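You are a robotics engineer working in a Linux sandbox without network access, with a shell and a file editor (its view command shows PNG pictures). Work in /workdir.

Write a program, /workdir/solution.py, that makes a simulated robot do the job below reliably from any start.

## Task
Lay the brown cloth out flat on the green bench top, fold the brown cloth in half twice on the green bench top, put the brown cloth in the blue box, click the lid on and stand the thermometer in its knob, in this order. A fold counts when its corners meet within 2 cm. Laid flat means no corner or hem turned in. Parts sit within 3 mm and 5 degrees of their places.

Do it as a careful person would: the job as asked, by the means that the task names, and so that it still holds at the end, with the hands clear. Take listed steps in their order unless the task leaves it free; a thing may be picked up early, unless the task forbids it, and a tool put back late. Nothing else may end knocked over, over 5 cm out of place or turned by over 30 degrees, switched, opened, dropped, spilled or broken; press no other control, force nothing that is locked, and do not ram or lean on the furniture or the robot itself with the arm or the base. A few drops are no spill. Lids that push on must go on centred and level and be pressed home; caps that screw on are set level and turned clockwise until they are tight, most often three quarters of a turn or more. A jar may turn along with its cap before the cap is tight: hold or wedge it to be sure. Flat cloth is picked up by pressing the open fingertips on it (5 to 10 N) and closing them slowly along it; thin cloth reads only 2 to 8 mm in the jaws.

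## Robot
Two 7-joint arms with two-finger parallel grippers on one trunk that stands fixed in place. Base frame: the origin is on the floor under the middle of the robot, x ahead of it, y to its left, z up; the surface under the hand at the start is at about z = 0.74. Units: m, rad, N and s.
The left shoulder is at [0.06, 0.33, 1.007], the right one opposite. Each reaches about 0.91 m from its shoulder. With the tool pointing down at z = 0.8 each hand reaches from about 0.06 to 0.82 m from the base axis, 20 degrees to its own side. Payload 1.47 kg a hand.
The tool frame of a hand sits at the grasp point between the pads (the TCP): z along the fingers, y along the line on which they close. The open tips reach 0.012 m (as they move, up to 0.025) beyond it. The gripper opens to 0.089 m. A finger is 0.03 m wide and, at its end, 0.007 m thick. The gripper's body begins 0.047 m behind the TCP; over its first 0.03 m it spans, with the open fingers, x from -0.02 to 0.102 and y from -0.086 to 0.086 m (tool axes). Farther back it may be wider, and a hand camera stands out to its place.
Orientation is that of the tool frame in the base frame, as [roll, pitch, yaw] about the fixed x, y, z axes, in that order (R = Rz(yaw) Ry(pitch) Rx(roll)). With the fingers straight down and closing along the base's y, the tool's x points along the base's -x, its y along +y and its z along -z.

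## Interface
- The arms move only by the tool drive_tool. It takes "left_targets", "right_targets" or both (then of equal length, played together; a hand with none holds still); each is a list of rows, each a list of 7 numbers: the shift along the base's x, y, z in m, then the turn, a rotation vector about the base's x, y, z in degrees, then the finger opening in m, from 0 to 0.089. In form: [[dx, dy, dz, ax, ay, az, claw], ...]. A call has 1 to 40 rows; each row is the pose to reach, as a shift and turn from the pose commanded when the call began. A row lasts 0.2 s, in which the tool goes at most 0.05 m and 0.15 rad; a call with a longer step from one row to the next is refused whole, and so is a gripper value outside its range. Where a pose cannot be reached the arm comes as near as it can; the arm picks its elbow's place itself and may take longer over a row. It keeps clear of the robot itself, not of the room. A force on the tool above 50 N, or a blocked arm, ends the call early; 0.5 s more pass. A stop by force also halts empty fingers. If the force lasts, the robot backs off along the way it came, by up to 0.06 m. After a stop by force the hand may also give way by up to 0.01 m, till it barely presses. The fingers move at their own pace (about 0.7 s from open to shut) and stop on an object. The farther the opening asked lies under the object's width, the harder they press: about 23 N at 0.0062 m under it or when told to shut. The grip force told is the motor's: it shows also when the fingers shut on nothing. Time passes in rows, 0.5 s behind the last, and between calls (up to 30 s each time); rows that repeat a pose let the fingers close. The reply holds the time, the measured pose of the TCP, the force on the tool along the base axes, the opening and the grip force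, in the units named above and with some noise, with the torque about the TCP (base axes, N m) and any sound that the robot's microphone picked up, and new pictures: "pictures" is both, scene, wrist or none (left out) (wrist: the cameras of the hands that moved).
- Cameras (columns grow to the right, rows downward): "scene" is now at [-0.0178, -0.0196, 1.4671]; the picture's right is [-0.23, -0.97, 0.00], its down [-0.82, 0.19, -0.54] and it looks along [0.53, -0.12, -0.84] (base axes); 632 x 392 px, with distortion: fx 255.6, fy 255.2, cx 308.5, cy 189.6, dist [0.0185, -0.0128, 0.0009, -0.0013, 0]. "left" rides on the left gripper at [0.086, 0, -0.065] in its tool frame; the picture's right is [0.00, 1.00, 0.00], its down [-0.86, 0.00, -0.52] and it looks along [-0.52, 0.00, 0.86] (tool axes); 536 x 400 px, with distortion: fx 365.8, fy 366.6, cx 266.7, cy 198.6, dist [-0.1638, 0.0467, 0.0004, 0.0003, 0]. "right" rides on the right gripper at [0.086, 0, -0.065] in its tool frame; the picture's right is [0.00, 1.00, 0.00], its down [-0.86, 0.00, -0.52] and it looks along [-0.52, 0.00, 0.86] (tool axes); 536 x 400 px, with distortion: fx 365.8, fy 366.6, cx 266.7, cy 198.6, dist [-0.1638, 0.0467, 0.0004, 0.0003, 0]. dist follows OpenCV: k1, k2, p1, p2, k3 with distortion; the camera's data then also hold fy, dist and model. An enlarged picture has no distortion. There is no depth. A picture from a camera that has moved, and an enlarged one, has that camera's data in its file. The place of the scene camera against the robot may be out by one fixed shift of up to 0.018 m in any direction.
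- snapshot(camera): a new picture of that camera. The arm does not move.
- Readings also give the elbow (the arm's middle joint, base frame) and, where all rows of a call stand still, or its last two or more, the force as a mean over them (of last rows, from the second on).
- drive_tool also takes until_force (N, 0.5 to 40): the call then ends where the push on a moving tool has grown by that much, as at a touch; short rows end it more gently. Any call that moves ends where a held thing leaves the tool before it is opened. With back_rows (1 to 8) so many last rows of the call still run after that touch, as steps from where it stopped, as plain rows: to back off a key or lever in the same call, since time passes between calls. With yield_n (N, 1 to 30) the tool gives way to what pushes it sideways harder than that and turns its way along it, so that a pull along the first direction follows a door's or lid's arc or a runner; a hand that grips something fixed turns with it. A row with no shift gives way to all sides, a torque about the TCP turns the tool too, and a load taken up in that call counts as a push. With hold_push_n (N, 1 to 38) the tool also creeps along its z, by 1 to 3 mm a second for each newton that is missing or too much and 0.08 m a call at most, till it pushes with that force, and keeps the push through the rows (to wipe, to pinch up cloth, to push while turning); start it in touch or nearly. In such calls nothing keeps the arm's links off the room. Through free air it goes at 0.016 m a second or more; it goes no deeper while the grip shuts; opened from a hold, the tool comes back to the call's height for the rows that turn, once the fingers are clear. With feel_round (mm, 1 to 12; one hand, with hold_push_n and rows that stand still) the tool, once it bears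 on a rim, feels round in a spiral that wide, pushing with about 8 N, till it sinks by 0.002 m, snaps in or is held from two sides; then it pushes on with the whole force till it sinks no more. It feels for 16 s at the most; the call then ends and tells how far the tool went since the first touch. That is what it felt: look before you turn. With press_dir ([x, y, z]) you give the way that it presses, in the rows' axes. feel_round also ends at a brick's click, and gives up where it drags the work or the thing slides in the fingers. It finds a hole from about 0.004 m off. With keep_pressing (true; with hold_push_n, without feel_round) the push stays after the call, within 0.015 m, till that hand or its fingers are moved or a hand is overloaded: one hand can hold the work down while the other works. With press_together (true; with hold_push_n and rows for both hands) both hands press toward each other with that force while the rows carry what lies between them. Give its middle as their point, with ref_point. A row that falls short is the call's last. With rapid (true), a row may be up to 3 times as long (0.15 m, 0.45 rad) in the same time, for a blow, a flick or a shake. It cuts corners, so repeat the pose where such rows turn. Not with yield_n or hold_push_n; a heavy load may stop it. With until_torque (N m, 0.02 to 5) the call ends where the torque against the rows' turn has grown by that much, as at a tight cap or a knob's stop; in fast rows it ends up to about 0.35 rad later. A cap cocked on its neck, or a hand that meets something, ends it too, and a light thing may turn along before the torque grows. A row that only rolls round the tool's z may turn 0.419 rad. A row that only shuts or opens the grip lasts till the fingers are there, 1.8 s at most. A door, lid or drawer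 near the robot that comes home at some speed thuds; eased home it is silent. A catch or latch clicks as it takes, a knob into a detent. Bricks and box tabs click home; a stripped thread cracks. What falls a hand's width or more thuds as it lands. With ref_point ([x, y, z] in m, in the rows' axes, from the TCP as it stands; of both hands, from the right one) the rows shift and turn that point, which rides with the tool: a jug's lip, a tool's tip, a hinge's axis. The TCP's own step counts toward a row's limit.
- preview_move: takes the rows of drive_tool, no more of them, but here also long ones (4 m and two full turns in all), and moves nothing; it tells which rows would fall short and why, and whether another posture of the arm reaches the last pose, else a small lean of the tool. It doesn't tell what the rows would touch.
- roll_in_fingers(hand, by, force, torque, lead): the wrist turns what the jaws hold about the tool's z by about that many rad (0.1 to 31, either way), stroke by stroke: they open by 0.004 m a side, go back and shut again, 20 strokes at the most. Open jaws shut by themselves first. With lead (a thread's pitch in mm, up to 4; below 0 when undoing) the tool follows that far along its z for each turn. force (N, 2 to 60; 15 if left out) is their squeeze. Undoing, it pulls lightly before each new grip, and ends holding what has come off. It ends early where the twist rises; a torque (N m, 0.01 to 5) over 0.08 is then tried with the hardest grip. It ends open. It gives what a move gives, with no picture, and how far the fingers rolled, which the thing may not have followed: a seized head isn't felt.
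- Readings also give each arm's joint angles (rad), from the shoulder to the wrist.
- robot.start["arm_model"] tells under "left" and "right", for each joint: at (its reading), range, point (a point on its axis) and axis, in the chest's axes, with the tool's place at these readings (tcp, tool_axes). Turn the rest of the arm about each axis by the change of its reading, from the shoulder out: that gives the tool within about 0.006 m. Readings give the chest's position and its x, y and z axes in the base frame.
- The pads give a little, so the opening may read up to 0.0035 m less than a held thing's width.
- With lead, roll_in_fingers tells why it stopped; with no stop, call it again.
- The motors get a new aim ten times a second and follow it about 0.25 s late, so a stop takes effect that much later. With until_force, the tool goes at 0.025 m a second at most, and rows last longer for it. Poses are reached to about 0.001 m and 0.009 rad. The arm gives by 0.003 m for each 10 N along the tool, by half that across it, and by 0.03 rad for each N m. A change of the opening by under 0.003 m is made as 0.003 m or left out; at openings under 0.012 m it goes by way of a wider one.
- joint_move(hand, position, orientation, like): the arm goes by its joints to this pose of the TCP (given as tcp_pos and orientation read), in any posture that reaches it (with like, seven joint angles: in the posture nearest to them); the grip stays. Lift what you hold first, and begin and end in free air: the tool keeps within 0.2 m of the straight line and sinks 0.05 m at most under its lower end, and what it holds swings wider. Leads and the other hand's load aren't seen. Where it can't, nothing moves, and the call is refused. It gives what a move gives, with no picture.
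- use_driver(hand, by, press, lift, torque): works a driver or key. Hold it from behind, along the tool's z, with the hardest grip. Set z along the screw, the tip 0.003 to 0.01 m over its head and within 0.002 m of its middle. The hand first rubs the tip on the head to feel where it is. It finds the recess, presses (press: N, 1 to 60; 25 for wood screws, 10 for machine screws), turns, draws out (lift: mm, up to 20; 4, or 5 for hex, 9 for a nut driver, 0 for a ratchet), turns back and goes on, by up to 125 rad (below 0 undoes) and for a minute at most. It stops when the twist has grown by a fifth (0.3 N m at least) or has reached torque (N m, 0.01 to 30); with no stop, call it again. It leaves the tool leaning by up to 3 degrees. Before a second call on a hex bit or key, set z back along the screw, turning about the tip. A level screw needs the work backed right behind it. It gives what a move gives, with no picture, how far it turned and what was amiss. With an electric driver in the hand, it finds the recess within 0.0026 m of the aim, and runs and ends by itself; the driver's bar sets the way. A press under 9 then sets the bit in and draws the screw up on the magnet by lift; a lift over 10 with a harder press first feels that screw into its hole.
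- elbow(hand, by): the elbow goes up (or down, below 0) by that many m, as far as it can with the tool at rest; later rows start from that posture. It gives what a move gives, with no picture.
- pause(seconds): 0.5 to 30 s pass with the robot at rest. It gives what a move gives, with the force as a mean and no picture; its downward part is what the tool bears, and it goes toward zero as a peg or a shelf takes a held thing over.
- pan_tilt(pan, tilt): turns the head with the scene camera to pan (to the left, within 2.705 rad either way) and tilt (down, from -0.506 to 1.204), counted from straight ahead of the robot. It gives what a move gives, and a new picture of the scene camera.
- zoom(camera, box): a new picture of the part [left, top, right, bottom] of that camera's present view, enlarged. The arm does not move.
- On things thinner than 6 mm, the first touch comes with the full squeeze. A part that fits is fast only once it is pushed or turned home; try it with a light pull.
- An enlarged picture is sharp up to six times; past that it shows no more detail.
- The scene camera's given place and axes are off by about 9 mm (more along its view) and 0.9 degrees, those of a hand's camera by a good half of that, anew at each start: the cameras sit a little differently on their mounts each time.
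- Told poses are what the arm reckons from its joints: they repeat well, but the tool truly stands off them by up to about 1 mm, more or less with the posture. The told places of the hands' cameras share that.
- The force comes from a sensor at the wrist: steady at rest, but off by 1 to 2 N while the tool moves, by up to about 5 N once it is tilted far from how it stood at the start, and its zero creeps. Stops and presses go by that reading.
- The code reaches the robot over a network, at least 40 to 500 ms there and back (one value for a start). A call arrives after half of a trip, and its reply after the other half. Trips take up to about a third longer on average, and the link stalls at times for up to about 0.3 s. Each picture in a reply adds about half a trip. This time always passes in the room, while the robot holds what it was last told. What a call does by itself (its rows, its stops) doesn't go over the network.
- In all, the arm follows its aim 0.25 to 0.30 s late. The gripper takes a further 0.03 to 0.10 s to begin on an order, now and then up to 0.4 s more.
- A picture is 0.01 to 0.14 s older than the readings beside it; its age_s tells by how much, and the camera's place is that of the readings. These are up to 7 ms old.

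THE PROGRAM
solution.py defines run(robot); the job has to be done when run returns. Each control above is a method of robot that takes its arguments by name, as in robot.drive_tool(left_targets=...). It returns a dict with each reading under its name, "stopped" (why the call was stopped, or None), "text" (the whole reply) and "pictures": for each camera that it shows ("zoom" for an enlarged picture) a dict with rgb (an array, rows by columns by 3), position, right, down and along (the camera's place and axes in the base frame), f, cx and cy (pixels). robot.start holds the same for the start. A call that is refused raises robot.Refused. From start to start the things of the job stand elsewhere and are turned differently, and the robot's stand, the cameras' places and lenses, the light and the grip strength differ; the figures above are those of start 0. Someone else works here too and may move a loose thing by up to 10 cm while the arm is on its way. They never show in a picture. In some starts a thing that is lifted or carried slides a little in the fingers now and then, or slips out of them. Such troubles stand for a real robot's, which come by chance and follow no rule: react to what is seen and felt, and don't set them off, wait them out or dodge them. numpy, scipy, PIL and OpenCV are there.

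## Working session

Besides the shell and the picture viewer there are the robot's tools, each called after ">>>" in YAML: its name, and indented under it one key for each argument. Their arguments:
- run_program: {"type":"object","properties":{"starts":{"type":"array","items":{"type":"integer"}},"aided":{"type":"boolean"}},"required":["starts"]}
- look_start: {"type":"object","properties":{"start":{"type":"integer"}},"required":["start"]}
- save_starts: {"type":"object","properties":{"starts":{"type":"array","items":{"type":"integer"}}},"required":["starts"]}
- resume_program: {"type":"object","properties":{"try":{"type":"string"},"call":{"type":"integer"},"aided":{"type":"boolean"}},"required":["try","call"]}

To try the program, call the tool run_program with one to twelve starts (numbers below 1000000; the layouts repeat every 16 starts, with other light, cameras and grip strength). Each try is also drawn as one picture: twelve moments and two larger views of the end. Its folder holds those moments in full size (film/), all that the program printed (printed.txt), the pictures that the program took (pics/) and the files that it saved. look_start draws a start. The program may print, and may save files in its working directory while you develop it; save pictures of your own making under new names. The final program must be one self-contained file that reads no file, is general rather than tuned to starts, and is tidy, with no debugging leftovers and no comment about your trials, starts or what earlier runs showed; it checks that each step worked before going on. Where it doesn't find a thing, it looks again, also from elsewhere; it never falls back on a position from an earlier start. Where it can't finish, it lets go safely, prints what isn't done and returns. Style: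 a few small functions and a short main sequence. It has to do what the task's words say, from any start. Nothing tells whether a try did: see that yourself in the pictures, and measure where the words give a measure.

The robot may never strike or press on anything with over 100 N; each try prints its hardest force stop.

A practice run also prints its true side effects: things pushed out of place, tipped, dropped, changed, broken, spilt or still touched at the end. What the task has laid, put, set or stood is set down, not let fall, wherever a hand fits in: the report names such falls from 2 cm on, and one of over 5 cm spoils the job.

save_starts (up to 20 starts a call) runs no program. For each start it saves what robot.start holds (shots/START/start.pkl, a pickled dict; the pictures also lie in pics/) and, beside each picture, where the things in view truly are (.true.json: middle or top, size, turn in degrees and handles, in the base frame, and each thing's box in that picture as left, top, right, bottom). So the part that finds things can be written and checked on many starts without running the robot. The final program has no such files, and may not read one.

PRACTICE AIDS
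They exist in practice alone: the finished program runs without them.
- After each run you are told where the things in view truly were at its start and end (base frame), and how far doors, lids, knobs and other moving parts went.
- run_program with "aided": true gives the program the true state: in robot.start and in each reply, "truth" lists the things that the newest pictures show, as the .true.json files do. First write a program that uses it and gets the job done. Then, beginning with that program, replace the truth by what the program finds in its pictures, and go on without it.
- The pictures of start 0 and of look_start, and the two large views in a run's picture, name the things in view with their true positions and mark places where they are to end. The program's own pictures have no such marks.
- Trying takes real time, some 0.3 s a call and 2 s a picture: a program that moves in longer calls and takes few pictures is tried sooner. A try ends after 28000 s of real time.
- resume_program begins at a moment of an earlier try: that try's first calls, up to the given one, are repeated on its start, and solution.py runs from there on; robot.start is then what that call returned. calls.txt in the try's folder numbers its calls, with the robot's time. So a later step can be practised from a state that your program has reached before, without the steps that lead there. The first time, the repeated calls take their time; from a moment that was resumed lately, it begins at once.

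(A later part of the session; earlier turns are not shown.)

View /workdir/pics/a.png

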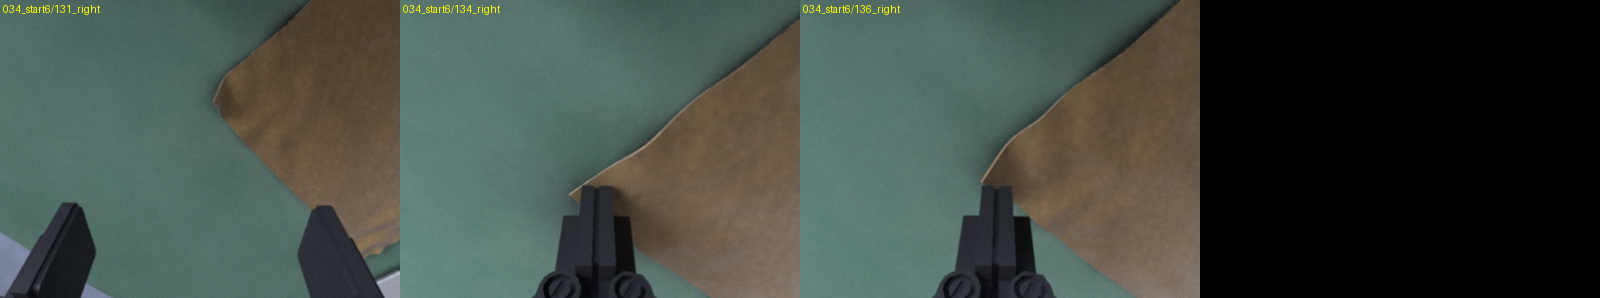

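```bash
cd /workdir && wc -l dev/*.py && cat dev/core.py && cat dev/job.py && cat dev/m1.py
```

```text
    36 dev/_e.py
   403 dev/cloth.py
   139 dev/cloth_old.py
   191 dev/core.py
    45 dev/dbg.py
    25 dev/e1.py
    12 dev/e10.py
     9 dev/e11.py
    23 dev/e12.py
    26 dev/e13.py
    36 dev/e14.py
     6 dev/e15.py
    30 dev/e2.py
    22 dev/e3.py
    33 dev/e4.py
    23 dev/e5.py
    27 dev/e6.py
    27 dev/e7.py
    20 dev/e8.py
    40 dev/e9.py
   136 dev/job.py
    33 dev/kin.py
    67 dev/lib0.py
   141 dev/lid.py
    11 dev/m1.py
    11 dev/m2.py
    18 dev/off.py
    97 dev/outline.py
   142 dev/survey.py
    29 dev/t_cal.py
    30 dev/t_cal2.py
    13 dev/t_tips.py
   167 dev/thermo.py
   142 dev/vision.py
    17 dev/x1.py
  2227 total
import contextlib
import itertools
import re
import cv2
import numpy as np
from types import SimpleNamespace
from scipy.ndimage import gaussian_filter1d, maximum_filter1d
from scipy.optimize import least_squares
from scipy.spatial.transform import Rotation as Rot

BENCH = 0.74
SIDE = {"left": 1, "right": -1}          # the sign of y on each hand's own side
SHOULDER = {hand: np.array([0.06, 0.33 * sign]) for hand, sign in SIDE.items()}
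OPEN = 0.089
UP = np.array([0, 0, 1.0])
HOME_JOINTS = [0.6, -0.75, -0.6, 2.15, -0.4, 1.6, -1.5]
DOWN = Rot.from_euler("xyz", [np.pi, 0, np.pi])


class Failed(Exception):
    """A step could not be done."""


def unit(v):
    return np.asarray(v, float) / np.linalg.norm(v)


def heading(v):
    return np.degrees(np.arctan2(v[1], v[0]))


def direction(angle):
    return np.array([np.cos(np.radians(angle)), np.sin(np.radians(angle))])


def across(v):
    return np.array([-v[1], v[0]])


def wrapped(angle, period=360):
    return (angle + period / 2) % period - period / 2


def at(xy, z):
    return np.array([xy[0], xy[1], z], float)


# ------------------------------------------------------------------ motion

class Pose:
    """A hand's place, yaw (0: camera toward the robot), lean of the fingers (degrees along x, y) and opening."""

    def __init__(self, pos, yaw, lean=(0, 0), grip=OPEN):
        self.pos, self.yaw, self.lean, self.grip = np.array(pos, float), yaw, np.array(lean, float), grip

    def but(self, **changes):
        return Pose(**{**vars(self), **changes})

    def moved(self, shift, **changes):
        return self.but(pos=self.pos + shift, **changes)

    def toward(self, other, part):
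        return Pose(**{k: v + part * (vars(other)[k] - v) for k, v in vars(self).items()})

    @property
    def rot(self):
        swing = Rot.from_rotvec([self.lean[1], -self.lean[0], 0], degrees=True)
        return swing * Rot.from_euler("z", self.yaw, degrees=True) * DOWN

    def point(self, local):
        """Where a point given in the tool's axes is."""
        return self.pos + self.rot.apply(local)

    def placing(self, local, goal):
        """This pose shifted so that a point given in the tool's axes is at the goal."""
        return self.moved(goal - self.point(local))


def leaning(point, yaw, lean, grip, depth):
    """The pose with this point so far beyond the TCP, the fingers leaning by so much toward the camera's side."""
    return Pose(point, yaw, lean * direction(yaw + 180), grip).placing([0, 0, depth], point)


def wrist_yaw(hand, yaw):
    """The same yaw, within the range through which this wrist turns freely."""
    middle = 150 * SIDE[hand]
    return wrapped(yaw - middle) + middle


def pose_of(hand, pos, rot, grip=OPEN):
    z = rot.apply([0, 0, 1])
    lean = z[:2] / max(np.linalg.norm(z[:2]), 1e-9) * np.degrees(np.arctan2(np.linalg.norm(z[:2]), -z[2]))
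    twist = Pose(pos, 0, lean).rot.inv() * rot
    return Pose(pos, wrist_yaw(hand, -np.degrees(twist.as_rotvec()[2])), lean, grip)


class Rig:
    """Moves the hands through absolute poses, takes pictures and keeps the newest readings."""

    def __init__(self, robot):
        self.robot, self.last, self.sounds = robot, robot.start, []
        self.grip = {hand: OPEN for hand in SIDE}
        self.mounts = {camera: np.zeros(6) for camera in ("left", "right", "scene")}

    def call(self, name, **args):
        self.last = {**self.last, **getattr(self.robot, name)(**args)}
        self.sounds += [line for line in self.last["text"].splitlines() if line.startswith("heard")]
        dbg_call(self, name, args)  #DBG
        return self.last

    def pose(self, hand):
        rot = Rot.from_euler("xyz", self.last[hand + "_orientation"])
        return pose_of(hand, self.last[hand + "_tcp_pos"], rot, self.grip[hand])

    def force(self, hand):
        return np.array(self.last[hand + "_contact_force"], float)

    def width(self, hand):
        return self.last[hand + "_grip_width"]

    def steps(self, paths, step, turn):
        """Cuts equally long lists of poses, one for each hand, into short steps; the present poses come first."""
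        paths = {h: [self.pose(h)] + (p if isinstance(p, list) else [p]) for h, p in paths.items()}
        steps = [{h: p[0] for h, p in paths.items()}]
        for k in range(1, len(next(iter(paths.values())))):
            legs = {h: (p[k - 1], p[k]) for h, p in paths.items()}
            count = int(max(1 + max(np.linalg.norm(b.pos - a.pos) / step,
                                    np.radians(abs(b.yaw - a.yaw) + np.linalg.norm(b.lean - a.lean)) / turn)
                            for a, b in legs.values()))
            steps += [{h: a.toward(b, (i + 1) / count) for h, (a, b) in legs.items()} for i in range(count)]
        return steps

    def targets(self, steps):
        return {h + "_targets": [self.row(origin, s[h]) for s in steps[1:]] for h, origin in steps[0].items()}

    def move(self, paths, step=0.04, turn=0.14, rest=0, **options):
        """Moves the hands through their poses; gives the reason if it is stopped."""
        steps = self.steps(paths, step, turn)
        steps += steps[-1:] * rest
        for first in range(0, len(steps) - 1, 40):
            part = steps[first:first + 41]
            self.grip.update({h: p.grip for h, p in part[-1].items()})
            if self.call("drive_tool", **self.targets(part), **options)["stopped"]:
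                break
        return self.last["stopped"]

    def reaches(self, paths):
        """Whether the arms could follow these paths."""
        text = self.robot.preview_move(**self.targets(self.steps(paths, 0.15, 0.8)))["text"]
        dbg("   PREVIEW", text[:300].replace("\n", " "))  #DBG
        return all(float(short) < 0.004 for short in re.findall(r"short by ([\d.]+) m", text))

    @staticmethod
    def row(origin, pose):
        turn = (pose.rot * origin.rot.inv()).as_rotvec(degrees=True)
        return [float(v) for v in (*(pose.pos - origin.pos), *turn, np.clip(pose.grip, 0, OPEN))]

    def home(self, hand):
        return Pose([0.35, 0.44 * SIDE[hand], 1.1], 90 * SIDE[hand])

    def reset_posture(self, hand):
        goal = self.home(hand)
        self.call("joint_move", hand=hand, position=goal.pos.tolist(),
                  orientation=goal.rot.as_euler("xyz").tolist(), like=HOME_JOINTS)

    def look(self, camera):
        return View(self.call("snapshot", camera=camera)["pictures"][camera], camera, self.mounts[camera])

    def zoom(self, view, points):
        """An enlarged picture of the part of a present view that shows these points."""
        pixels, size = view.pixels(points), view.rgb.shape[1::-1]
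        low, high = np.clip(pixels.min(0), 0, np.subtract(size, 40)), np.clip(pixels.max(0), 40, size)
        picture = self.call("zoom", camera=view.camera, box=[int(v) for v in (*low, *high)])["pictures"]["zoom"]
        return View(picture, view.camera, self.mounts[view.camera])

    def go(self, paths, **options):
        """A move that has to arrive."""
        if self.move(paths, **options):
            raise Failed("a move was cut short: " + self.last["stopped"])
        for hand, path in paths.items():
            if np.linalg.norm(self.pose(hand).pos - (path[-1] if isinstance(path, list) else path).pos) > 0.018:
                raise Failed("the %s hand fell short of its aim" % hand)

    def park(self, *hands):
        """Raises the hands and takes them out of the scene camera's view, in their home posture."""
        now = {h: self.pose(h) for h in hands or SIDE}
        self.move({h: [p.but(pos=at(p.pos, max(p.pos[2], 0.93))), self.home(h)] for h, p in now.items()}, step=0.048)
        for hand in now:
            if np.abs(np.subtract(self.last[hand + "_joint angles"], HOME_JOINTS)).max() > 0.6:
                self.reset_posture(hand)


# ------------------------------------------------------------------ the job

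def work_place(world):
    """The middle of a square for the spread cloth, beside the box and clear of the stand."""
    middle = np.array([max(0.35, world.bench[:, 0].min() + 0.035), world.box[1] + 0.2]) + CLOTH / 2
    for _ in range(5):
        middle[0] += 0.01 * (gap(slab(np.r_[middle, 0], CLOTH, 0), solid("stand", world.stand)) < 0.035)
    return middle


def free_place(world, start, outline, obstacles):
    """The place nearest to the start at which outline(place) is on the bench, clear of (obstacle, distance) pairs."""
    def cost(place):
        crowded = sum(max(0, distance - gap(outline(place), obstacle)) for obstacle, distance in obstacles)
        return 50 * crowded + np.linalg.norm(place[:2] - start[:2]) + abs(place[2] - start[2]) / 1000

    places = [start + [dx, dy, turn] for dx in np.arange(-0.12, 0.2, 0.02) for dy in np.arange(0, 0.4, 0.02)
              for turn in {0, -wrapped(start[2], 90)}]
    return min((p for p in places if inset(world, outline(p)).min() > 0.005 and 0.24 < stretch_of("left", p) < 0.7), key=cost)


def make_room(rig, world):
    """Moves the thermometer and the lid aside where they are in the cloth's way."""
    world.middle = work_place(world)
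    locate(rig, world, "lid")
    stand, thermometer = small_things(rig, world)
    swept = slab(np.r_[world.middle, 0], (CLOTH + 0.24, CLOTH + 0.06), 0)
    if gap(thermometer, swept) < 0:
        hand, seen = find_thermometer(rig, world, "left")
        place = free_place(world, np.r_[seen.middle[:2], 0], lambda p: rings(at(p, 0), [(0, 0.05)]),
                           [(swept, 0.04), (stand, 0.015), (solid("lid", world.lid), 0.015)])
        move_thermometer(rig, world, hand, seen, place, upright=False)
        stand, thermometer = small_things(rig, world)
        if gap(thermometer, swept) < 0:
            raise Failed("the thermometer is still in the way")
    needed = slab(np.r_[world.middle + [0.02, 0], 0], CLOTH + 0.12, 0)
    if gap(solid("lid", world.lid), needed) < 0:
        place = free_place(world, world.lid, lambda p: solid("lid", p), [(needed, 0.015), (stand, 0.025), (thermometer, 0.025)])
        dbg("lid to", place)  #DBG
        shift_lid(rig, world, place)
        if gap(solid("lid", world.lid), needed) < -0.03:
            raise Failed("the lid is still in the way")


FOLDING = [first_fold, second_fold, box_cloth]


def folds_shown(cloth, slack=0.0):
    """How many neat folds the outline shows: 0 for the flat cloth, -1 for none of these."""
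    short, long = sorted((cloth.sides[::2], cloth.sides[1::2]), key=sum)
    if abs(cloth.sides - FULL).max() < 0.012 + slack:
        return 0 if max(cloth.blunt, cloth.dent, cloth.bulge / 2) < 0.008 + slack else -1
    if abs(short - 0.159).max() < 0.014 + slack and max(cloth.dent, cloth.bulge) < 0.015 + slack:
        if abs(long - FULL).max() < 0.017 + slack:
            return 1
        if long.max() < 0.178 + slack:
            return 2
    return -1


def in_box(rig, world):
    """Whether the cloth shows inside the box and nowhere else."""
    scene = rig.look("scene")
    view = rig.zoom(scene, solid("box", world.box, 0.06))
    dbg_cloth(); dbg_save("boxed", (view, world.box, TRUTH.get("brown cloth")))  #DBG
    brown, mouth = grown(view.mask("brown"), -2), view.region(slab(world.box, 0.222, BENCH + BOX_RIM))
    return brown[mouth].mean() > 0.15 and (brown & ~mouth & bench_mask(view, world)).sum() < 50


def next_move(cloth, last, slack):
    """The move that follows the last one, now that the cloth lies like this."""
    shown = folds_shown(cloth, slack + 0.004 * (last is brush_corners))
    if shown >= 0 and (shown == 0 or last in FOLDING[shown - 1:shown + 1]):
        return FOLDING[shown]
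    if abs(cloth.sides - FULL).max() < 0.014 and 0.0065 < cloth.blunt < 0.026 and cloth.dent < 0.8 * cloth.blunt + 0.002:
        return spread_once if last is brush_corners else brush_corners
    return spread_once


def pack_cloth(rig, world, move=None):
    """Spreads the cloth, folds it twice and lays it in the box; spreads it anew where a fold doesn't come out neat."""
    area, world.let_go = 0, []
    for k in range(P["rounds"]):
        cloth = see_cloth(rig, world)
        move = next_move(cloth, move, 0.001 * np.clip(k - 8, 0, 6))
        world.shun, area = 0.1 if cloth.area > area + 0.002 else 1.0, cloth.area
        dbg("STAGE", FOLDING.index(move) if move in FOLDING else -1 - (move is brush_corners), "real %d" % (_time.time() - _T0)); dbg_state(rig, world)  #DBG
        P["pics"] = P["film"] and move in FOLDING  #DBG
        try:
            move(rig, world, cloth)
        except Failed as trouble:
            dbg("FAILED", trouble)  #DBG
            put_cloth_down(rig, world, move is spread_once and cloth.area < HEAP)
        world.let_go = [rig.pose(hand).pos[:2] for hand in SIDE]
        rig.park()
        if move is box_cloth and in_box(rig, world):
            return
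    raise Failed("the cloth does not come out neat")


def put_cloth_down(rig, world, heap):
    """After a mishap, a heap or a lifted cloth that one hand still holds is drawn out; else it is only let go."""
    for hand in SIDE:
        if rig.grip[hand] == 0 and holds(rig, hand) and (heap or rig.pose(hand).pos[2] > BENCH + 0.1):
            with contextlib.suppress(Failed):
                return trail_out(rig, world, hand)
    let_go(rig)


def let_go(rig):
    """Lowers what the hands still hold till it rests, and opens the fingers."""
    shut = [hand for hand in SIDE if rig.grip[hand] == 0]
    lowered = {hand: rig.pose(hand).but(pos=at(rig.pose(hand).pos, BENCH + TIP)) for hand in shut if holds(rig, hand)}
    if lowered:
        rig.move(lowered, step=0.01, until_force=3)
    if shut:
        rig.move({hand: rig.pose(hand).but(grip=rig.width(hand) + 0.025) for hand in shut}, rest=2)


def persist(rig, world, step, tries):
    """Does a step, starting it over where it fails; tells whether it got done."""
    for _ in range(tries):
        try:
            step(rig, world)
            rig.park()
            dbg("DONE", step.__name__, "real %d" % (_time.time() - _T0)); dbg_state(rig, world)  #DBG
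            return True
        except (Failed, rig.robot.Refused) as trouble:
            print("Trouble:", trouble)
            dbg("FAILED", trouble)  #DBG
            let_go(rig)
            rig.park()
    return False


P=dict(tilt=12,inset=0.001,bite4=0.034,off=0.003,pics=False,drag=0.11,rounds=11,diag=0.037,jaw=0.036)
def run(robot):
    rig, world = Rig(robot), SimpleNamespace()
    dbg_truth(robot.start)
    steps = [(survey, 3, "finding the things"), (make_room, 4, "making room"), (pack_cloth, 1, "folding and packing the cloth"),
             (close_box, 4, "clicking the lid on"), (stand_in_knob, 4, "standing the thermometer in the knob")]
    for k, (step, tries, _) in enumerate(steps):
        if not persist(rig, world, step, tries):
            print("Not done:", "; ".join(name for *_, name in steps[k:]))
            return
    print("Done.")
```

```bash
cd /workdir && cat dev/cloth.py
```

```text
# ------------------------------------------------------------------ handling the cloth

CLOTH = 0.32
TIP = 0.025            # how far nearly shut fingertips reach beyond the TCP
HEAP = 0.55 * CLOTH ** 2    # under this area the cloth is a heap


def see_cloth(rig, world):
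    """The cloth's shape in an enlarged scene picture."""
    scene = rig.look("scene")
    found = blobs(scene.mask("brown") & grown(scene.region([at(p, BENCH) for p in world.bench]), 8), 100)
    if not found:
        raise Failed("the cloth is not in view")
    points = scene.on_plane(found[0], BENCH)
    view = rig.zoom(scene, [at(p, BENCH) for d in range(0, 360, 90) for p in points + 0.025 * direction(d)])
    cloth = shape_of(view, cloth_outline(view))
    dbg_cloth(); dbg_save("cloth", (view, cloth.line, TRUTH.get("brown cloth")))  #DBG
    dbg("   SEEN sides", cloth.sides, "blunt %.4f dent %.4f bulge %.4f area %.3f" % (cloth.blunt, cloth.dent, cloth.bulge, cloth.area / CLOTH ** 2))  #DBG
    return cloth


def footprint(pose):
    """The hand and its camera, seen from above, as points round their outline."""
    half = 0.048 + pose.grip / 2
    shape = [(-0.04, -0.03), (-0.02, -half), (0.02, -half), (0.112, -0.025), (0.112, 0.025), (0.02, half),
             (-0.02, half), (-0.04, 0.03)]
    return pose.rot.apply([(x, y, -0.07) for x, y in shape])[:, :2] + pose.pos[:2]


def nip(point, closing, jaw=0.036, turn=0.0, slide=(0, 0), again=(0, 0), plies=2):
    """A pinch: where, along which line and how wide; how the hand is to turn later, slides as it shuts and shifts
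    for another try; and how many plies it has to catch."""
    return SimpleNamespace(point=point, closing=closing, jaw=jaw, turn=turn, slide=np.array(slide, float),
                           again=np.array(again, float), plies=plies, aside=np.zeros(3), pose=None)


def aim(world, nips):
    """Gives each pinch its pose, turned off its line no more than clearance needs; returns a cost."""
    box = solid("box", world.box)
    options = []
    for hand, n in nips.items():
        options.append([])
        for off, flip in itertools.product((0, 15, -15, 30, -30, 45, -45, 90), (90, -90)):
            pose = Pose(at(n.point, BENCH + TIP), wrist_yaw(hand, heading(n.closing) + flip + off), grip=n.jaw)
            twist = max(abs(yaw - 150 * SIDE[hand]) for yaw in (pose.yaw, pose.yaw + n.turn))
            cost = abs(off) / 45 + abs(pose.yaw + n.turn - 90 * SIDE[hand]) / 400 + max(0, twist - 160) / 5
            room = min(gap(footprint(p), box) for p in (pose, pose.moved(n.aside)))
            options[-1].append((cost + 200 * max(0, 0.012 - room), pose, footprint(pose.moved(n.aside))))

    def total(choice):
        near = gap(choice[0][2], choice[1][2]) if len(choice) > 1 else 1
        return sum(c[0] for c in choice) + 200 * max(0, 0.012 - near)

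    best = min(itertools.product(*options), key=total)
    for n, (_, pose, _) in zip(nips.values(), best):
        n.pose = pose
    return total(best)


def press(rig, strokes, force):
    """Keeps the fingertips pressed down while each hand goes through its (x shift, y shift, opening) rows."""
    rig.call("drive_tool", hold_push_n=force, press_dir=[0, 0, -1],
             pictures="wrist" if P.get("pics") else "none",  #DBG
             **{h + "_targets": [[float(x), float(y), 0, 0, 0, 0, float(g)] for x, y, g in rows]
                for h, rows in strokes.items()})
    rig.grip.update({h: rows[-1][2] for h, rows in strokes.items()})


def holds(rig, hand, plies=1):
    return rig.width(hand) > 0.00082 * plies


def above(hand, pose):
    """The pose from which the hand comes down to this one."""
    pos = at(pose.pos, 0.92)
    return pose.but(pos=pos, lean=max(pose.lean, reach_lean(hand, pos), key=np.linalg.norm))


def hover(rig, nips, cloth=None):
    """Brings the hands over their pinches; makes sure that the cloth, if given, still lies as it was seen."""
    rig.go({h: [above(h, n.pose), n.pose.moved([0, 0, 0.04])] for h, n in nips.items()})
    if cloth:
        scene = rig.look("scene")
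        known = grown(scene.region([at(p, BENCH) for p in cloth.line]), 3)
        near = scene.region(slab(np.r_[cloth.line.mean(0), 0], CLOTH + 0.15, BENCH))
        stray = grown(scene.mask("brown") & near & ~known, -1).sum()
        dbg("   stray", stray); dbg_cloth("hover")  #DBG
        if stray > 40:
            raise Failed("the cloth has been moved")


def pinch(rig, nips, tries=3):
    """Presses the open fingertips on the cloth, closes them along it and lifts; tries again where too little stays."""
    grips = {h: (n.pose, n.slide) for h, n in nips.items()}
    for force in (8, 10, 10)[:tries]:
        rig.go({h: [pose.moved(dz * UP) for dz in (0.025, 0.005)] for h, (pose, _) in grips.items()}, step=0.012)
        press(rig, {h: [(0, 0, pose.grip)] * 7 for h, (pose, _) in grips.items()}, force)
        count = 12 if any(slide.any() for _, slide in grips.values()) else 7
        press(rig, {h: [(*(k * slide), (1 - k) * pose.grip) for k in np.r_[1:count + 1, count] / count]
                    for h, (pose, slide) in grips.items()}, force)
        rig.move({h: rig.pose(h).moved(0.02 * UP) for h in grips}, step=0.012, rest=1,
                 pictures="wrist" if P.get("pics") else "none",  #DBG
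                 )
        grips = {h: (pose.moved(at(slide + nips[h].again, 0), grip=pose.grip + 0.006), np.zeros(2))
                 for h, (pose, slide) in grips.items() if not holds(rig, h, nips[h].plies)}
        if not grips:
            return
    raise Failed("the fingers do not catch the cloth")


class Hang:
    """The cloth hanging from the hands that have pinched it; it is moved by the middle between their fingertips."""

    def __init__(self, rig, nips, turn=0.0):
        self.rig, self.nips, self.turn = rig, nips, turn
        self.yaws = {h: rig.pose(h).yaw for h in nips}
        self.middle = np.mean(self.tips(), axis=0)
        self.sides = {h: heading(tip - self.middle) for h, tip in zip(nips, self.tips())}
        self.half = max(np.linalg.norm(self.tips()[0] - self.middle) - 0.002, 0)

    def tips(self):
        return [self.rig.pose(h).point([0, 0, TIP])[:2] for h in self.nips]

    def poses(self, xy, z, part=1.0, trail=(0, 0), slack=0.0):
        """The hands' poses with this part of the turn made, the fingers leaning by at least `trail`."""
        poses = {}
        for hand, n in self.nips.items():
            tip = at(xy + (self.half - slack) * direction(self.sides[hand] + part * self.turn), z)
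            lean = reach_lean(hand, tip + [0, 0, TIP])
            if np.any(trail):
                lean = lean + trail * max(0, 1 - lean @ trail / (trail @ trail))
            poses[hand] = Pose(tip, self.yaws[hand] + part * n.turn, lean, 0.0).placing([0, 0, TIP], tip)
        return poses

    def through(self, *steps, **options):
        """Moves through these steps, and makes sure that every hand still holds the cloth."""
        poses = [self.poses(*step) for step in steps]
        self.rig.go({h: [p[h] for p in poses] for h in self.nips}, **options,
                    pictures="both" if P.get("pics") else "none",  #DBG
                    )
        if not all(holds(self.rig, h) for h in self.nips):
            raise Failed("the cloth has slipped out of the fingers")

    def lift(self, goal, z):
        """Lifts straight up at first, then goes on toward the goal while it turns; far out the hands leave slack."""
        low, slack = min(z - 0.04, BENCH + 0.14), np.clip(self.half - 0.1, 0, 0.012) * (z > BENCH + 0.25)
        self.through(*[(self.middle + k * (goal - self.middle), low + min(1, 1.5 * k) * (z - low), k, (0, 0), k * slack)
                       for k in (0, 0.25, 0.5, 0.75, 1)], step=0.025, rest=2)

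    def tauten(self, xy, z, widest):
        """Draws the hands apart till the cloth between them is taut."""
        self.half = max(widest, self.half + 0.006)
        self.rig.move(self.poses(xy, z), step=0.005, until_force=2.5)
        self.half = np.linalg.norm(np.subtract(*self.tips())) / 2 - 0.002
        dbg("half", self.half)  #DBG

    def lay(self, start, end, length, lean=0, height=0.007):
        """Sweeps the lower edge onto the bench at `start`, so that it trails, and lays the rest down toward `end`."""
        way, drag = unit(end - start), np.linalg.norm(end - start) - length
        sweep = min(0.035, drag / 2)
        self.through((start + way * 0.005, BENCH + length + 0.003), (start + way * 2.4 * sweep, BENCH + length - sweep),
                     (end - way * 0.035, BENCH + height + 0.015, 1, -lean * way), (end, BENCH + height, 1, -lean * way), step=0.02)


def hang_and_lay(rig, nips, turn, end, way, length, drag, widest, **ending):
    """Lifts the pinched cloth till it hangs, turns it, and lays it along `way` with the held edge ending at `end`."""
    hang, top = Hang(rig, nips, turn), BENCH + length + 0.035
    while drag > 0.03 and any(stretch_of(h, p.pos) > 0.755 for h, p in hang.poses(end - way * (length + drag), top).items()):
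        drag -= 0.01
    start = end - way * (length + drag)
    hang.lift(start, top)
    hang.tauten(start, top, widest)
    if P.get("hang"): rig.zoom(rig.look("scene"), [at(start + [dx, dy], z) for dx in (-0.05, 0.05) for dy in (-0.2, 0.2) for z in (BENCH, top + 0.03)]); dbg_cloth()  #DBG
    hang.lay(start, end, length, **ending)


def smooth_out(rig, nips):
    """Undoes the pinches, drawing the cloth outward; only on a free corner do the fingers press, lest they crease it."""
    down = {h: rig.pose(h).but(pos=at(rig.pose(h).pos, BENCH + TIP + (0 if n.free and not holds(rig, h, 4) else 0.012)))
            for h, n in nips.items()}
    outward = {h: -Rot.from_euler("z", n.turn, degrees=True).apply(at(n.inward * (n.jaw / 2 + 0.002), 0)) for h, n in nips.items()}
    rig.go({h: [down[h]] + [down[h].moved(k * outward[h], grip=min(1, 0.2 + k) * n.jaw) for k in np.arange(1, 7) / 6]
            for h, n in nips.items()}, step=0.006, rest=1)
    dbg("   smooth", [rig.force(h)[2] for h in nips])  #DBG
    rig.go({h: rig.pose(h).moved(0.06 * UP) for h in nips}, step=0.02)


def slip_off(rig, shifts):
    """Opens the fingers a little and draws them off the standing crease, so that it falls their way."""
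    poses = {h: rig.pose(h).but(grip=0.018) for h in shifts}
    rig.go(poses, rest=2,
           pictures="wrist" if P.get("pics") else "none",  #DBG
           )
    rig.go({h: [p.moved(at(shifts[h], 0.004)), p.moved(at(shifts[h], 0.06))] for h, p in poses.items()}, step=0.012)


# ------------------------------------------------------------------ spreading and folding

def corner_nip(tip, hem, slide):
    """A pinch on the diagonal of a free corner."""
    inward = unit(tip.ahead + tip.behind)
    n = nip(tip.pos + P["diag"] * inward, across(inward), P["jaw"], slide=slide * P["jaw"] / 2 * inward, again=0.004 * inward)
    n.hem, n.inward, n.free = hem, inward, True
    return n


def hem_nip(edge, hem, inward, slide):
    """A pinch just inside a hem, closing along it."""
    n = nip(edge + 0.014 * inward, hem, 0.04, slide=slide * 0.012 * hem, again=0.012 * inward)
    n.hem, n.inward, n.free = hem, hem, False
    return n


def heap_ends(cloth):
    """Pairs of pinches at tips of a heap, each with how unlike the two ends of one hem they look."""
    line, hull = cloth.line, cv2.convexHull(np.float32(cloth.line))

    def end(tip, sense):
        if tip.doubt < 1 and abs(tip.ahead @ tip.behind) < 0.45:
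            return corner_nip(tip, tip.ahead if sense > 0 else tip.behind, False)
        before, edge, after = (line[(tip.index + sense * k) % len(line)] for k in (10, 20, 30))
        return hem_nip(edge, unit(after - before), sense * across(unit(after - before)), False)

    for a, b in itertools.permutations(cloth.tips, 2):
        between = np.arange(a.index, a.index + (b.index - a.index) % len(line)) % len(line)
        notch = max(cv2.pointPolygonTest(hull, (float(x), float(y)), True) for x, y in line[between])
        if len(between) * SPACING < 0.45:
            yield (min(a.doubt, 1.8) + min(b.doubt, 1.8) + 8 * abs(len(between) * SPACING - 0.29) + 60 * notch
                   + 6 * cloth.rough[between].mean(), end(a, 1), end(b, -1))


def square_ends(cloth):
    """Pairs of pinches on each side of a spread cloth, with a cost: a sound hem opposite a tucked one costs least."""
    square, runs = square_round(cloth), np.arange(0, FULL, 0.005)

    def nearest(corner, hem):
        distances = np.linalg.norm((corner + runs[:, None] * hem)[:, None] - cloth.line, axis=2)
        return distances.min(1), distances.argmin(1)

    def end(corner, hem, inward):
        for tip in cloth.tips:
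            if np.linalg.norm(tip.pos - corner) < 0.016 and tip.doubt < 1.5 and unit(tip.ahead + tip.behind) @ unit(hem + inward) > 0.95:
                return tip.doubt / 2, corner_nip(tip, hem, True)
        depth, index = nearest(corner, hem)
        costs = {k: 0.5 + 8 * runs[k] + 80 * depth[k - 7:k + 5].max() + 2 * cloth.rough[index[k - 6:k + 6]].mean() for k in range(7, 28)}
        k = min(costs, key=costs.get)
        return costs[k], hem_nip(cloth.line[index[k]], hem, inward, True)

    hems = [unit(square[k - 3] - square[k]) for k in range(4)]
    lacks = [min(nearest(corner, hem)[0].mean(), 0.03) for corner, hem in zip(square, hems)]
    for k, hem in enumerate(hems):
        (first, a), (second, b) = end(square[k], hem, across(hem)), end(square[k - 3], -hem, across(hem))
        yield first + second + 80 * (lacks[k] - lacks[k - 2]), a, b


def hem_plans(world, cloth):
    """Ways to take the cloth by both ends of one hem, as (cost, pinches, turn, way), the likeliest first."""
    pairs = [(cost + 4, a, b) for cost, a, b in heap_ends(cloth)] + (list(square_ends(cloth)) if cloth.area > HEAP else [])
    plans = []
    for cost, *ends in pairs:
        cost += sum(world.shun for n in ends for p in world.let_go if np.linalg.norm(n.point - p) < 0.05)
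        span = ends[0].point - ends[1].point
        if np.linalg.norm(span) < 0.08:
            continue
        for hands, way in ((("left", "right"), -1), (("right", "left"), 1)):
            nips = {h: SimpleNamespace(**vars(n)) for h, n in zip(hands, ends)}
            turn = wrapped(90 - heading(nips["left"].point - nips["right"].point))
            for h, n in nips.items():
                n.turn = turn + wrapped(-90 * SIDE[h] - heading(n.hem) - turn)
            if np.linalg.norm(span) < 0.175:
                first = int(ends[1].free > ends[0].free)
                nips[hands[first]].aside = at((0.2 * unit(span) - span) * (1 - 2 * first), 0.02)
            reach = max(stretch_of(h, n.point) for h, n in nips.items())
            if abs(turn) < 115 and reach < 0.715:
                plans.append((cost + reach + abs(turn) / 300, nips, turn, np.array([way, 0.0])))
    plans = [(cost + aim(world, nips), nips, *rest) for cost, nips, *rest in sorted(plans, key=lambda p: p[0])[:6]]
    return sorted(plans, key=lambda p: p[0])


def trail_out(rig, world, hand):
    """Lets the cloth hang from this hand alone and draws it down across the work place."""
    other = "left" if hand == "right" else "right"
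    rig.move({other: rig.pose(other).but(grip=0.03)}, rest=2)
    rig.park(other)
    hang, half = Hang(rig, {hand: nip(None, None)}), np.array([0.15, 0.15 * SIDE[hand]])
    hang.through((hang.middle, max(rig.pose(hand).pos[2], BENCH + 0.2)), (world.middle + 0.5 * half, BENCH + 0.44),
                 (world.middle + 1.1 * half, BENCH + 0.41), (world.middle - half, BENCH + 0.015), step=0.03)
    slip_off(rig, {hand: -0.1 * half})


def fetch(rig, world, cloth):
    """Takes a cloth that offers no hem by one of its tips, by feel, and lays it out at the work place."""
    options = []
    for tip, hand in itertools.product(cloth.tips, SIDE):
        inward = unit(tip.ahead + tip.behind)
        nips = {hand: nip(tip.pos + 0.03 * inward, across(inward), 0.04, again=0.012 * inward)}
        options.append((aim(world, nips) + tip.doubt + 20 * max(0, stretch_of(hand, tip.pos) - 0.68), hand, nips[hand]))
    _, hand, n = min(options, key=lambda option: option[0])
    pose = n.pose.but(lean=reach_lean(hand, n.pose.pos)).placing([0, 0, TIP], at(n.point, BENCH))
    rig.go({hand: [above(hand, pose), pose.moved(0.11 * UP)]})
    rig.move({hand: pose}, step=0.01, until_force=4)
    n.pose = rig.pose(hand)
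    pinch(rig, {hand: n})
    trail_out(rig, world, hand)


def spread_once(rig, world, cloth):
    """Hangs the cloth from a hem and lays it out."""
    plans = hem_plans(world, cloth)
    dbg("plans", [(round(c, 2), n["left"].point, n["right"].point, int(t), w[0]) for c, n, t, w in plans[:3]])  #DBG
    for _, nips, turn, way in plans:
        if rig.reaches({h: [above(h, n.pose.moved(n.aside)), n.pose.moved(n.aside)] for h, n in nips.items()}):
            break
    else:
        return fetch(rig, world, cloth)
    dbg("   TAKE", {h: (n.point, n.jaw, int(n.turn)) for h, n in nips.items()}, way)  #DBG
    for group in [{h: n} for h, n in nips.items() if n.aside.any()] + [{h: n for h, n in nips.items() if not n.aside.any()}]:
        hover(rig, group, cloth)
        pinch(rig, group)
        cloth = None
        for hand, n in group.items():
            if n.aside.any():
                rig.go({hand: rig.pose(hand).moved(n.aside)}, step=0.02)
    widest = 0.125 if all(n.free for n in nips.values()) else 0.14
    hang_and_lay(rig, nips, turn, world.middle + way * 0.125, way, 0.28, P["drag"], widest, height=0.012)
    smooth_out(rig, nips)


def brush_corners(rig, world, cloth):
    """At each blunt corner one finger holds the cloth down while the other, a little raised, strokes the tip outward."""
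    for corner, blunt in zip(cloth.corners, cloth.blunts):
        if blunt > 0.0065:
            inward, stroke = unit(cloth.middle - corner), 2 * blunt + 0.03
            hand = min(SIDE, key=lambda h: stretch_of(h, corner))
            nips = {hand: nip(corner + (stroke - 0.008) * inward, inward, stroke)}
            aim(world, nips)
            pose = nips[hand].pose = nips[hand].pose.but(lean=-P["brush"] * inward, grip=0.012)
            hover(rig, nips)
            rig.go({hand: pose.moved(0.005 * UP)}, step=0.012)
            press(rig, {hand: [(*(-inward * (jaw - 0.012) / 2), jaw) for jaw in [0.012] * 6 + [*np.linspace(0.012, stroke, 14)]]}, 5)
            rig.park(hand)


def side_middles(cloth, toward):
    """The middles of the cloth's side that faces this way, and of the opposite one."""
    middles = (cloth.corners + np.roll(cloth.corners, -1, 0)) / 2
    first = np.argmax((middles - cloth.middle) @ toward / np.linalg.norm(middles - cloth.middle, axis=1))
    return middles[first], middles[first - 2]


def first_fold(rig, world, cloth):
    """Lifts the cloth by its middle line, so that the halves hang together, and lays them down."""
    left, right = side_middles(cloth, [0, 1])
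    bar, way = unit(left - right), direction(120)
    turn = wrapped(30 - heading(bar))
    nips = {hand: nip(end - 0.016 * SIDE[hand] * bar - P["off"] * across(bar), across(bar), 0.036, turn)
            for hand, end in zip(SIDE, (left, right))}
    aim(world, nips)
    hover(rig, nips, cloth)
    pinch(rig, nips)
    hang_and_lay(rig, nips, turn, world.middle + way * 0.055, way, 0.14, 0.05, 0.0, lean=25)
    slip_off(rig, {h: 0.035 * way for h in SIDE})


def second_fold(rig, world, cloth):
    """The same across the first fold; one corner of the right fingertips takes the lower layer where it shows."""
    crease, hems = side_middles(cloth, direction(120))
    bar, way = unit(crease - hems), np.array([-1.0, 0])
    turn = wrapped(90 - heading(bar))
    crease, hems = crease - P["off2"] * across(bar), hems - P["off2"] * across(bar)
    nips = {"left": nip(crease - 0.013 * bar, across(bar), 0.04, turn),
            "right": nip(hems, across(bar), P["jaw2"], turn, again=-0.003 * bar, plies=4)}
    nips["left"].pose = Pose(at(nips["left"].point, BENCH + TIP), wrist_yaw("left", heading(bar) + 180), grip=0.04)
    nips["right"].pose = Pose([0, 0, 0], wrist_yaw("right", heading(bar)), P["tilt"] * bar, P["jaw2"]).placing(
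        [0.015, 0, TIP], at(hems + P["inset"] * bar, BENCH))
    hover(rig, nips, cloth)
    if P.get("pics"): rig.look("right")  #DBG
    pinch(rig, nips)
    hang_and_lay(rig, nips, turn, world.middle + way * 0.05, way, 0.14, 0.05, 0.0, lean=25)
    slip_off(rig, {h: 0.035 * way for h in SIDE})


def box_cloth(rig, world, cloth):
    """Takes the folded cloth by its second crease and draws it over the rim into the box.

    One finger holds the layers down while the other pushes the crease toward it, so that all of them arch up."""
    locate(rig, world, "box")
    crease, hems = side_middles(cloth, [-1, 0])
    inward, way = unit(hems - crease), direction(wrapped(world.box[2], 90) - 90)
    bite, jaw = P["bite4"], P["bite4"] + 0.012
    nips = {"right": nip(crease + (bite - jaw / 2) * inward, inward, jaw, wrapped(heading(-way) - heading(inward)),
                         slide=jaw / 2 * inward, plies=4)}
    aim(world, nips)
    n = nips["right"]
    n.pose = n.pose.but(lean=P["lean4"] * inward).placing([0, 0, TIP], at(n.point, BENCH + 0.0025))
    hover(rig, nips, cloth)
    pinch(rig, nips, tries=1)
    hang, middle = Hang(rig, nips), world.box[:2]
    hang.lift(middle - 0.2 * way, BENCH + 0.18)
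    hang.through((middle - 0.06 * way, BENCH + 0.15), (middle + 0.02 * way, BENCH + 0.11),
                 (middle + (0.096 - bite) * way, BENCH + BOX_FILL + 0.012), step=0.02)
    slip_off(rig, {"right": 0.012 * way})
```

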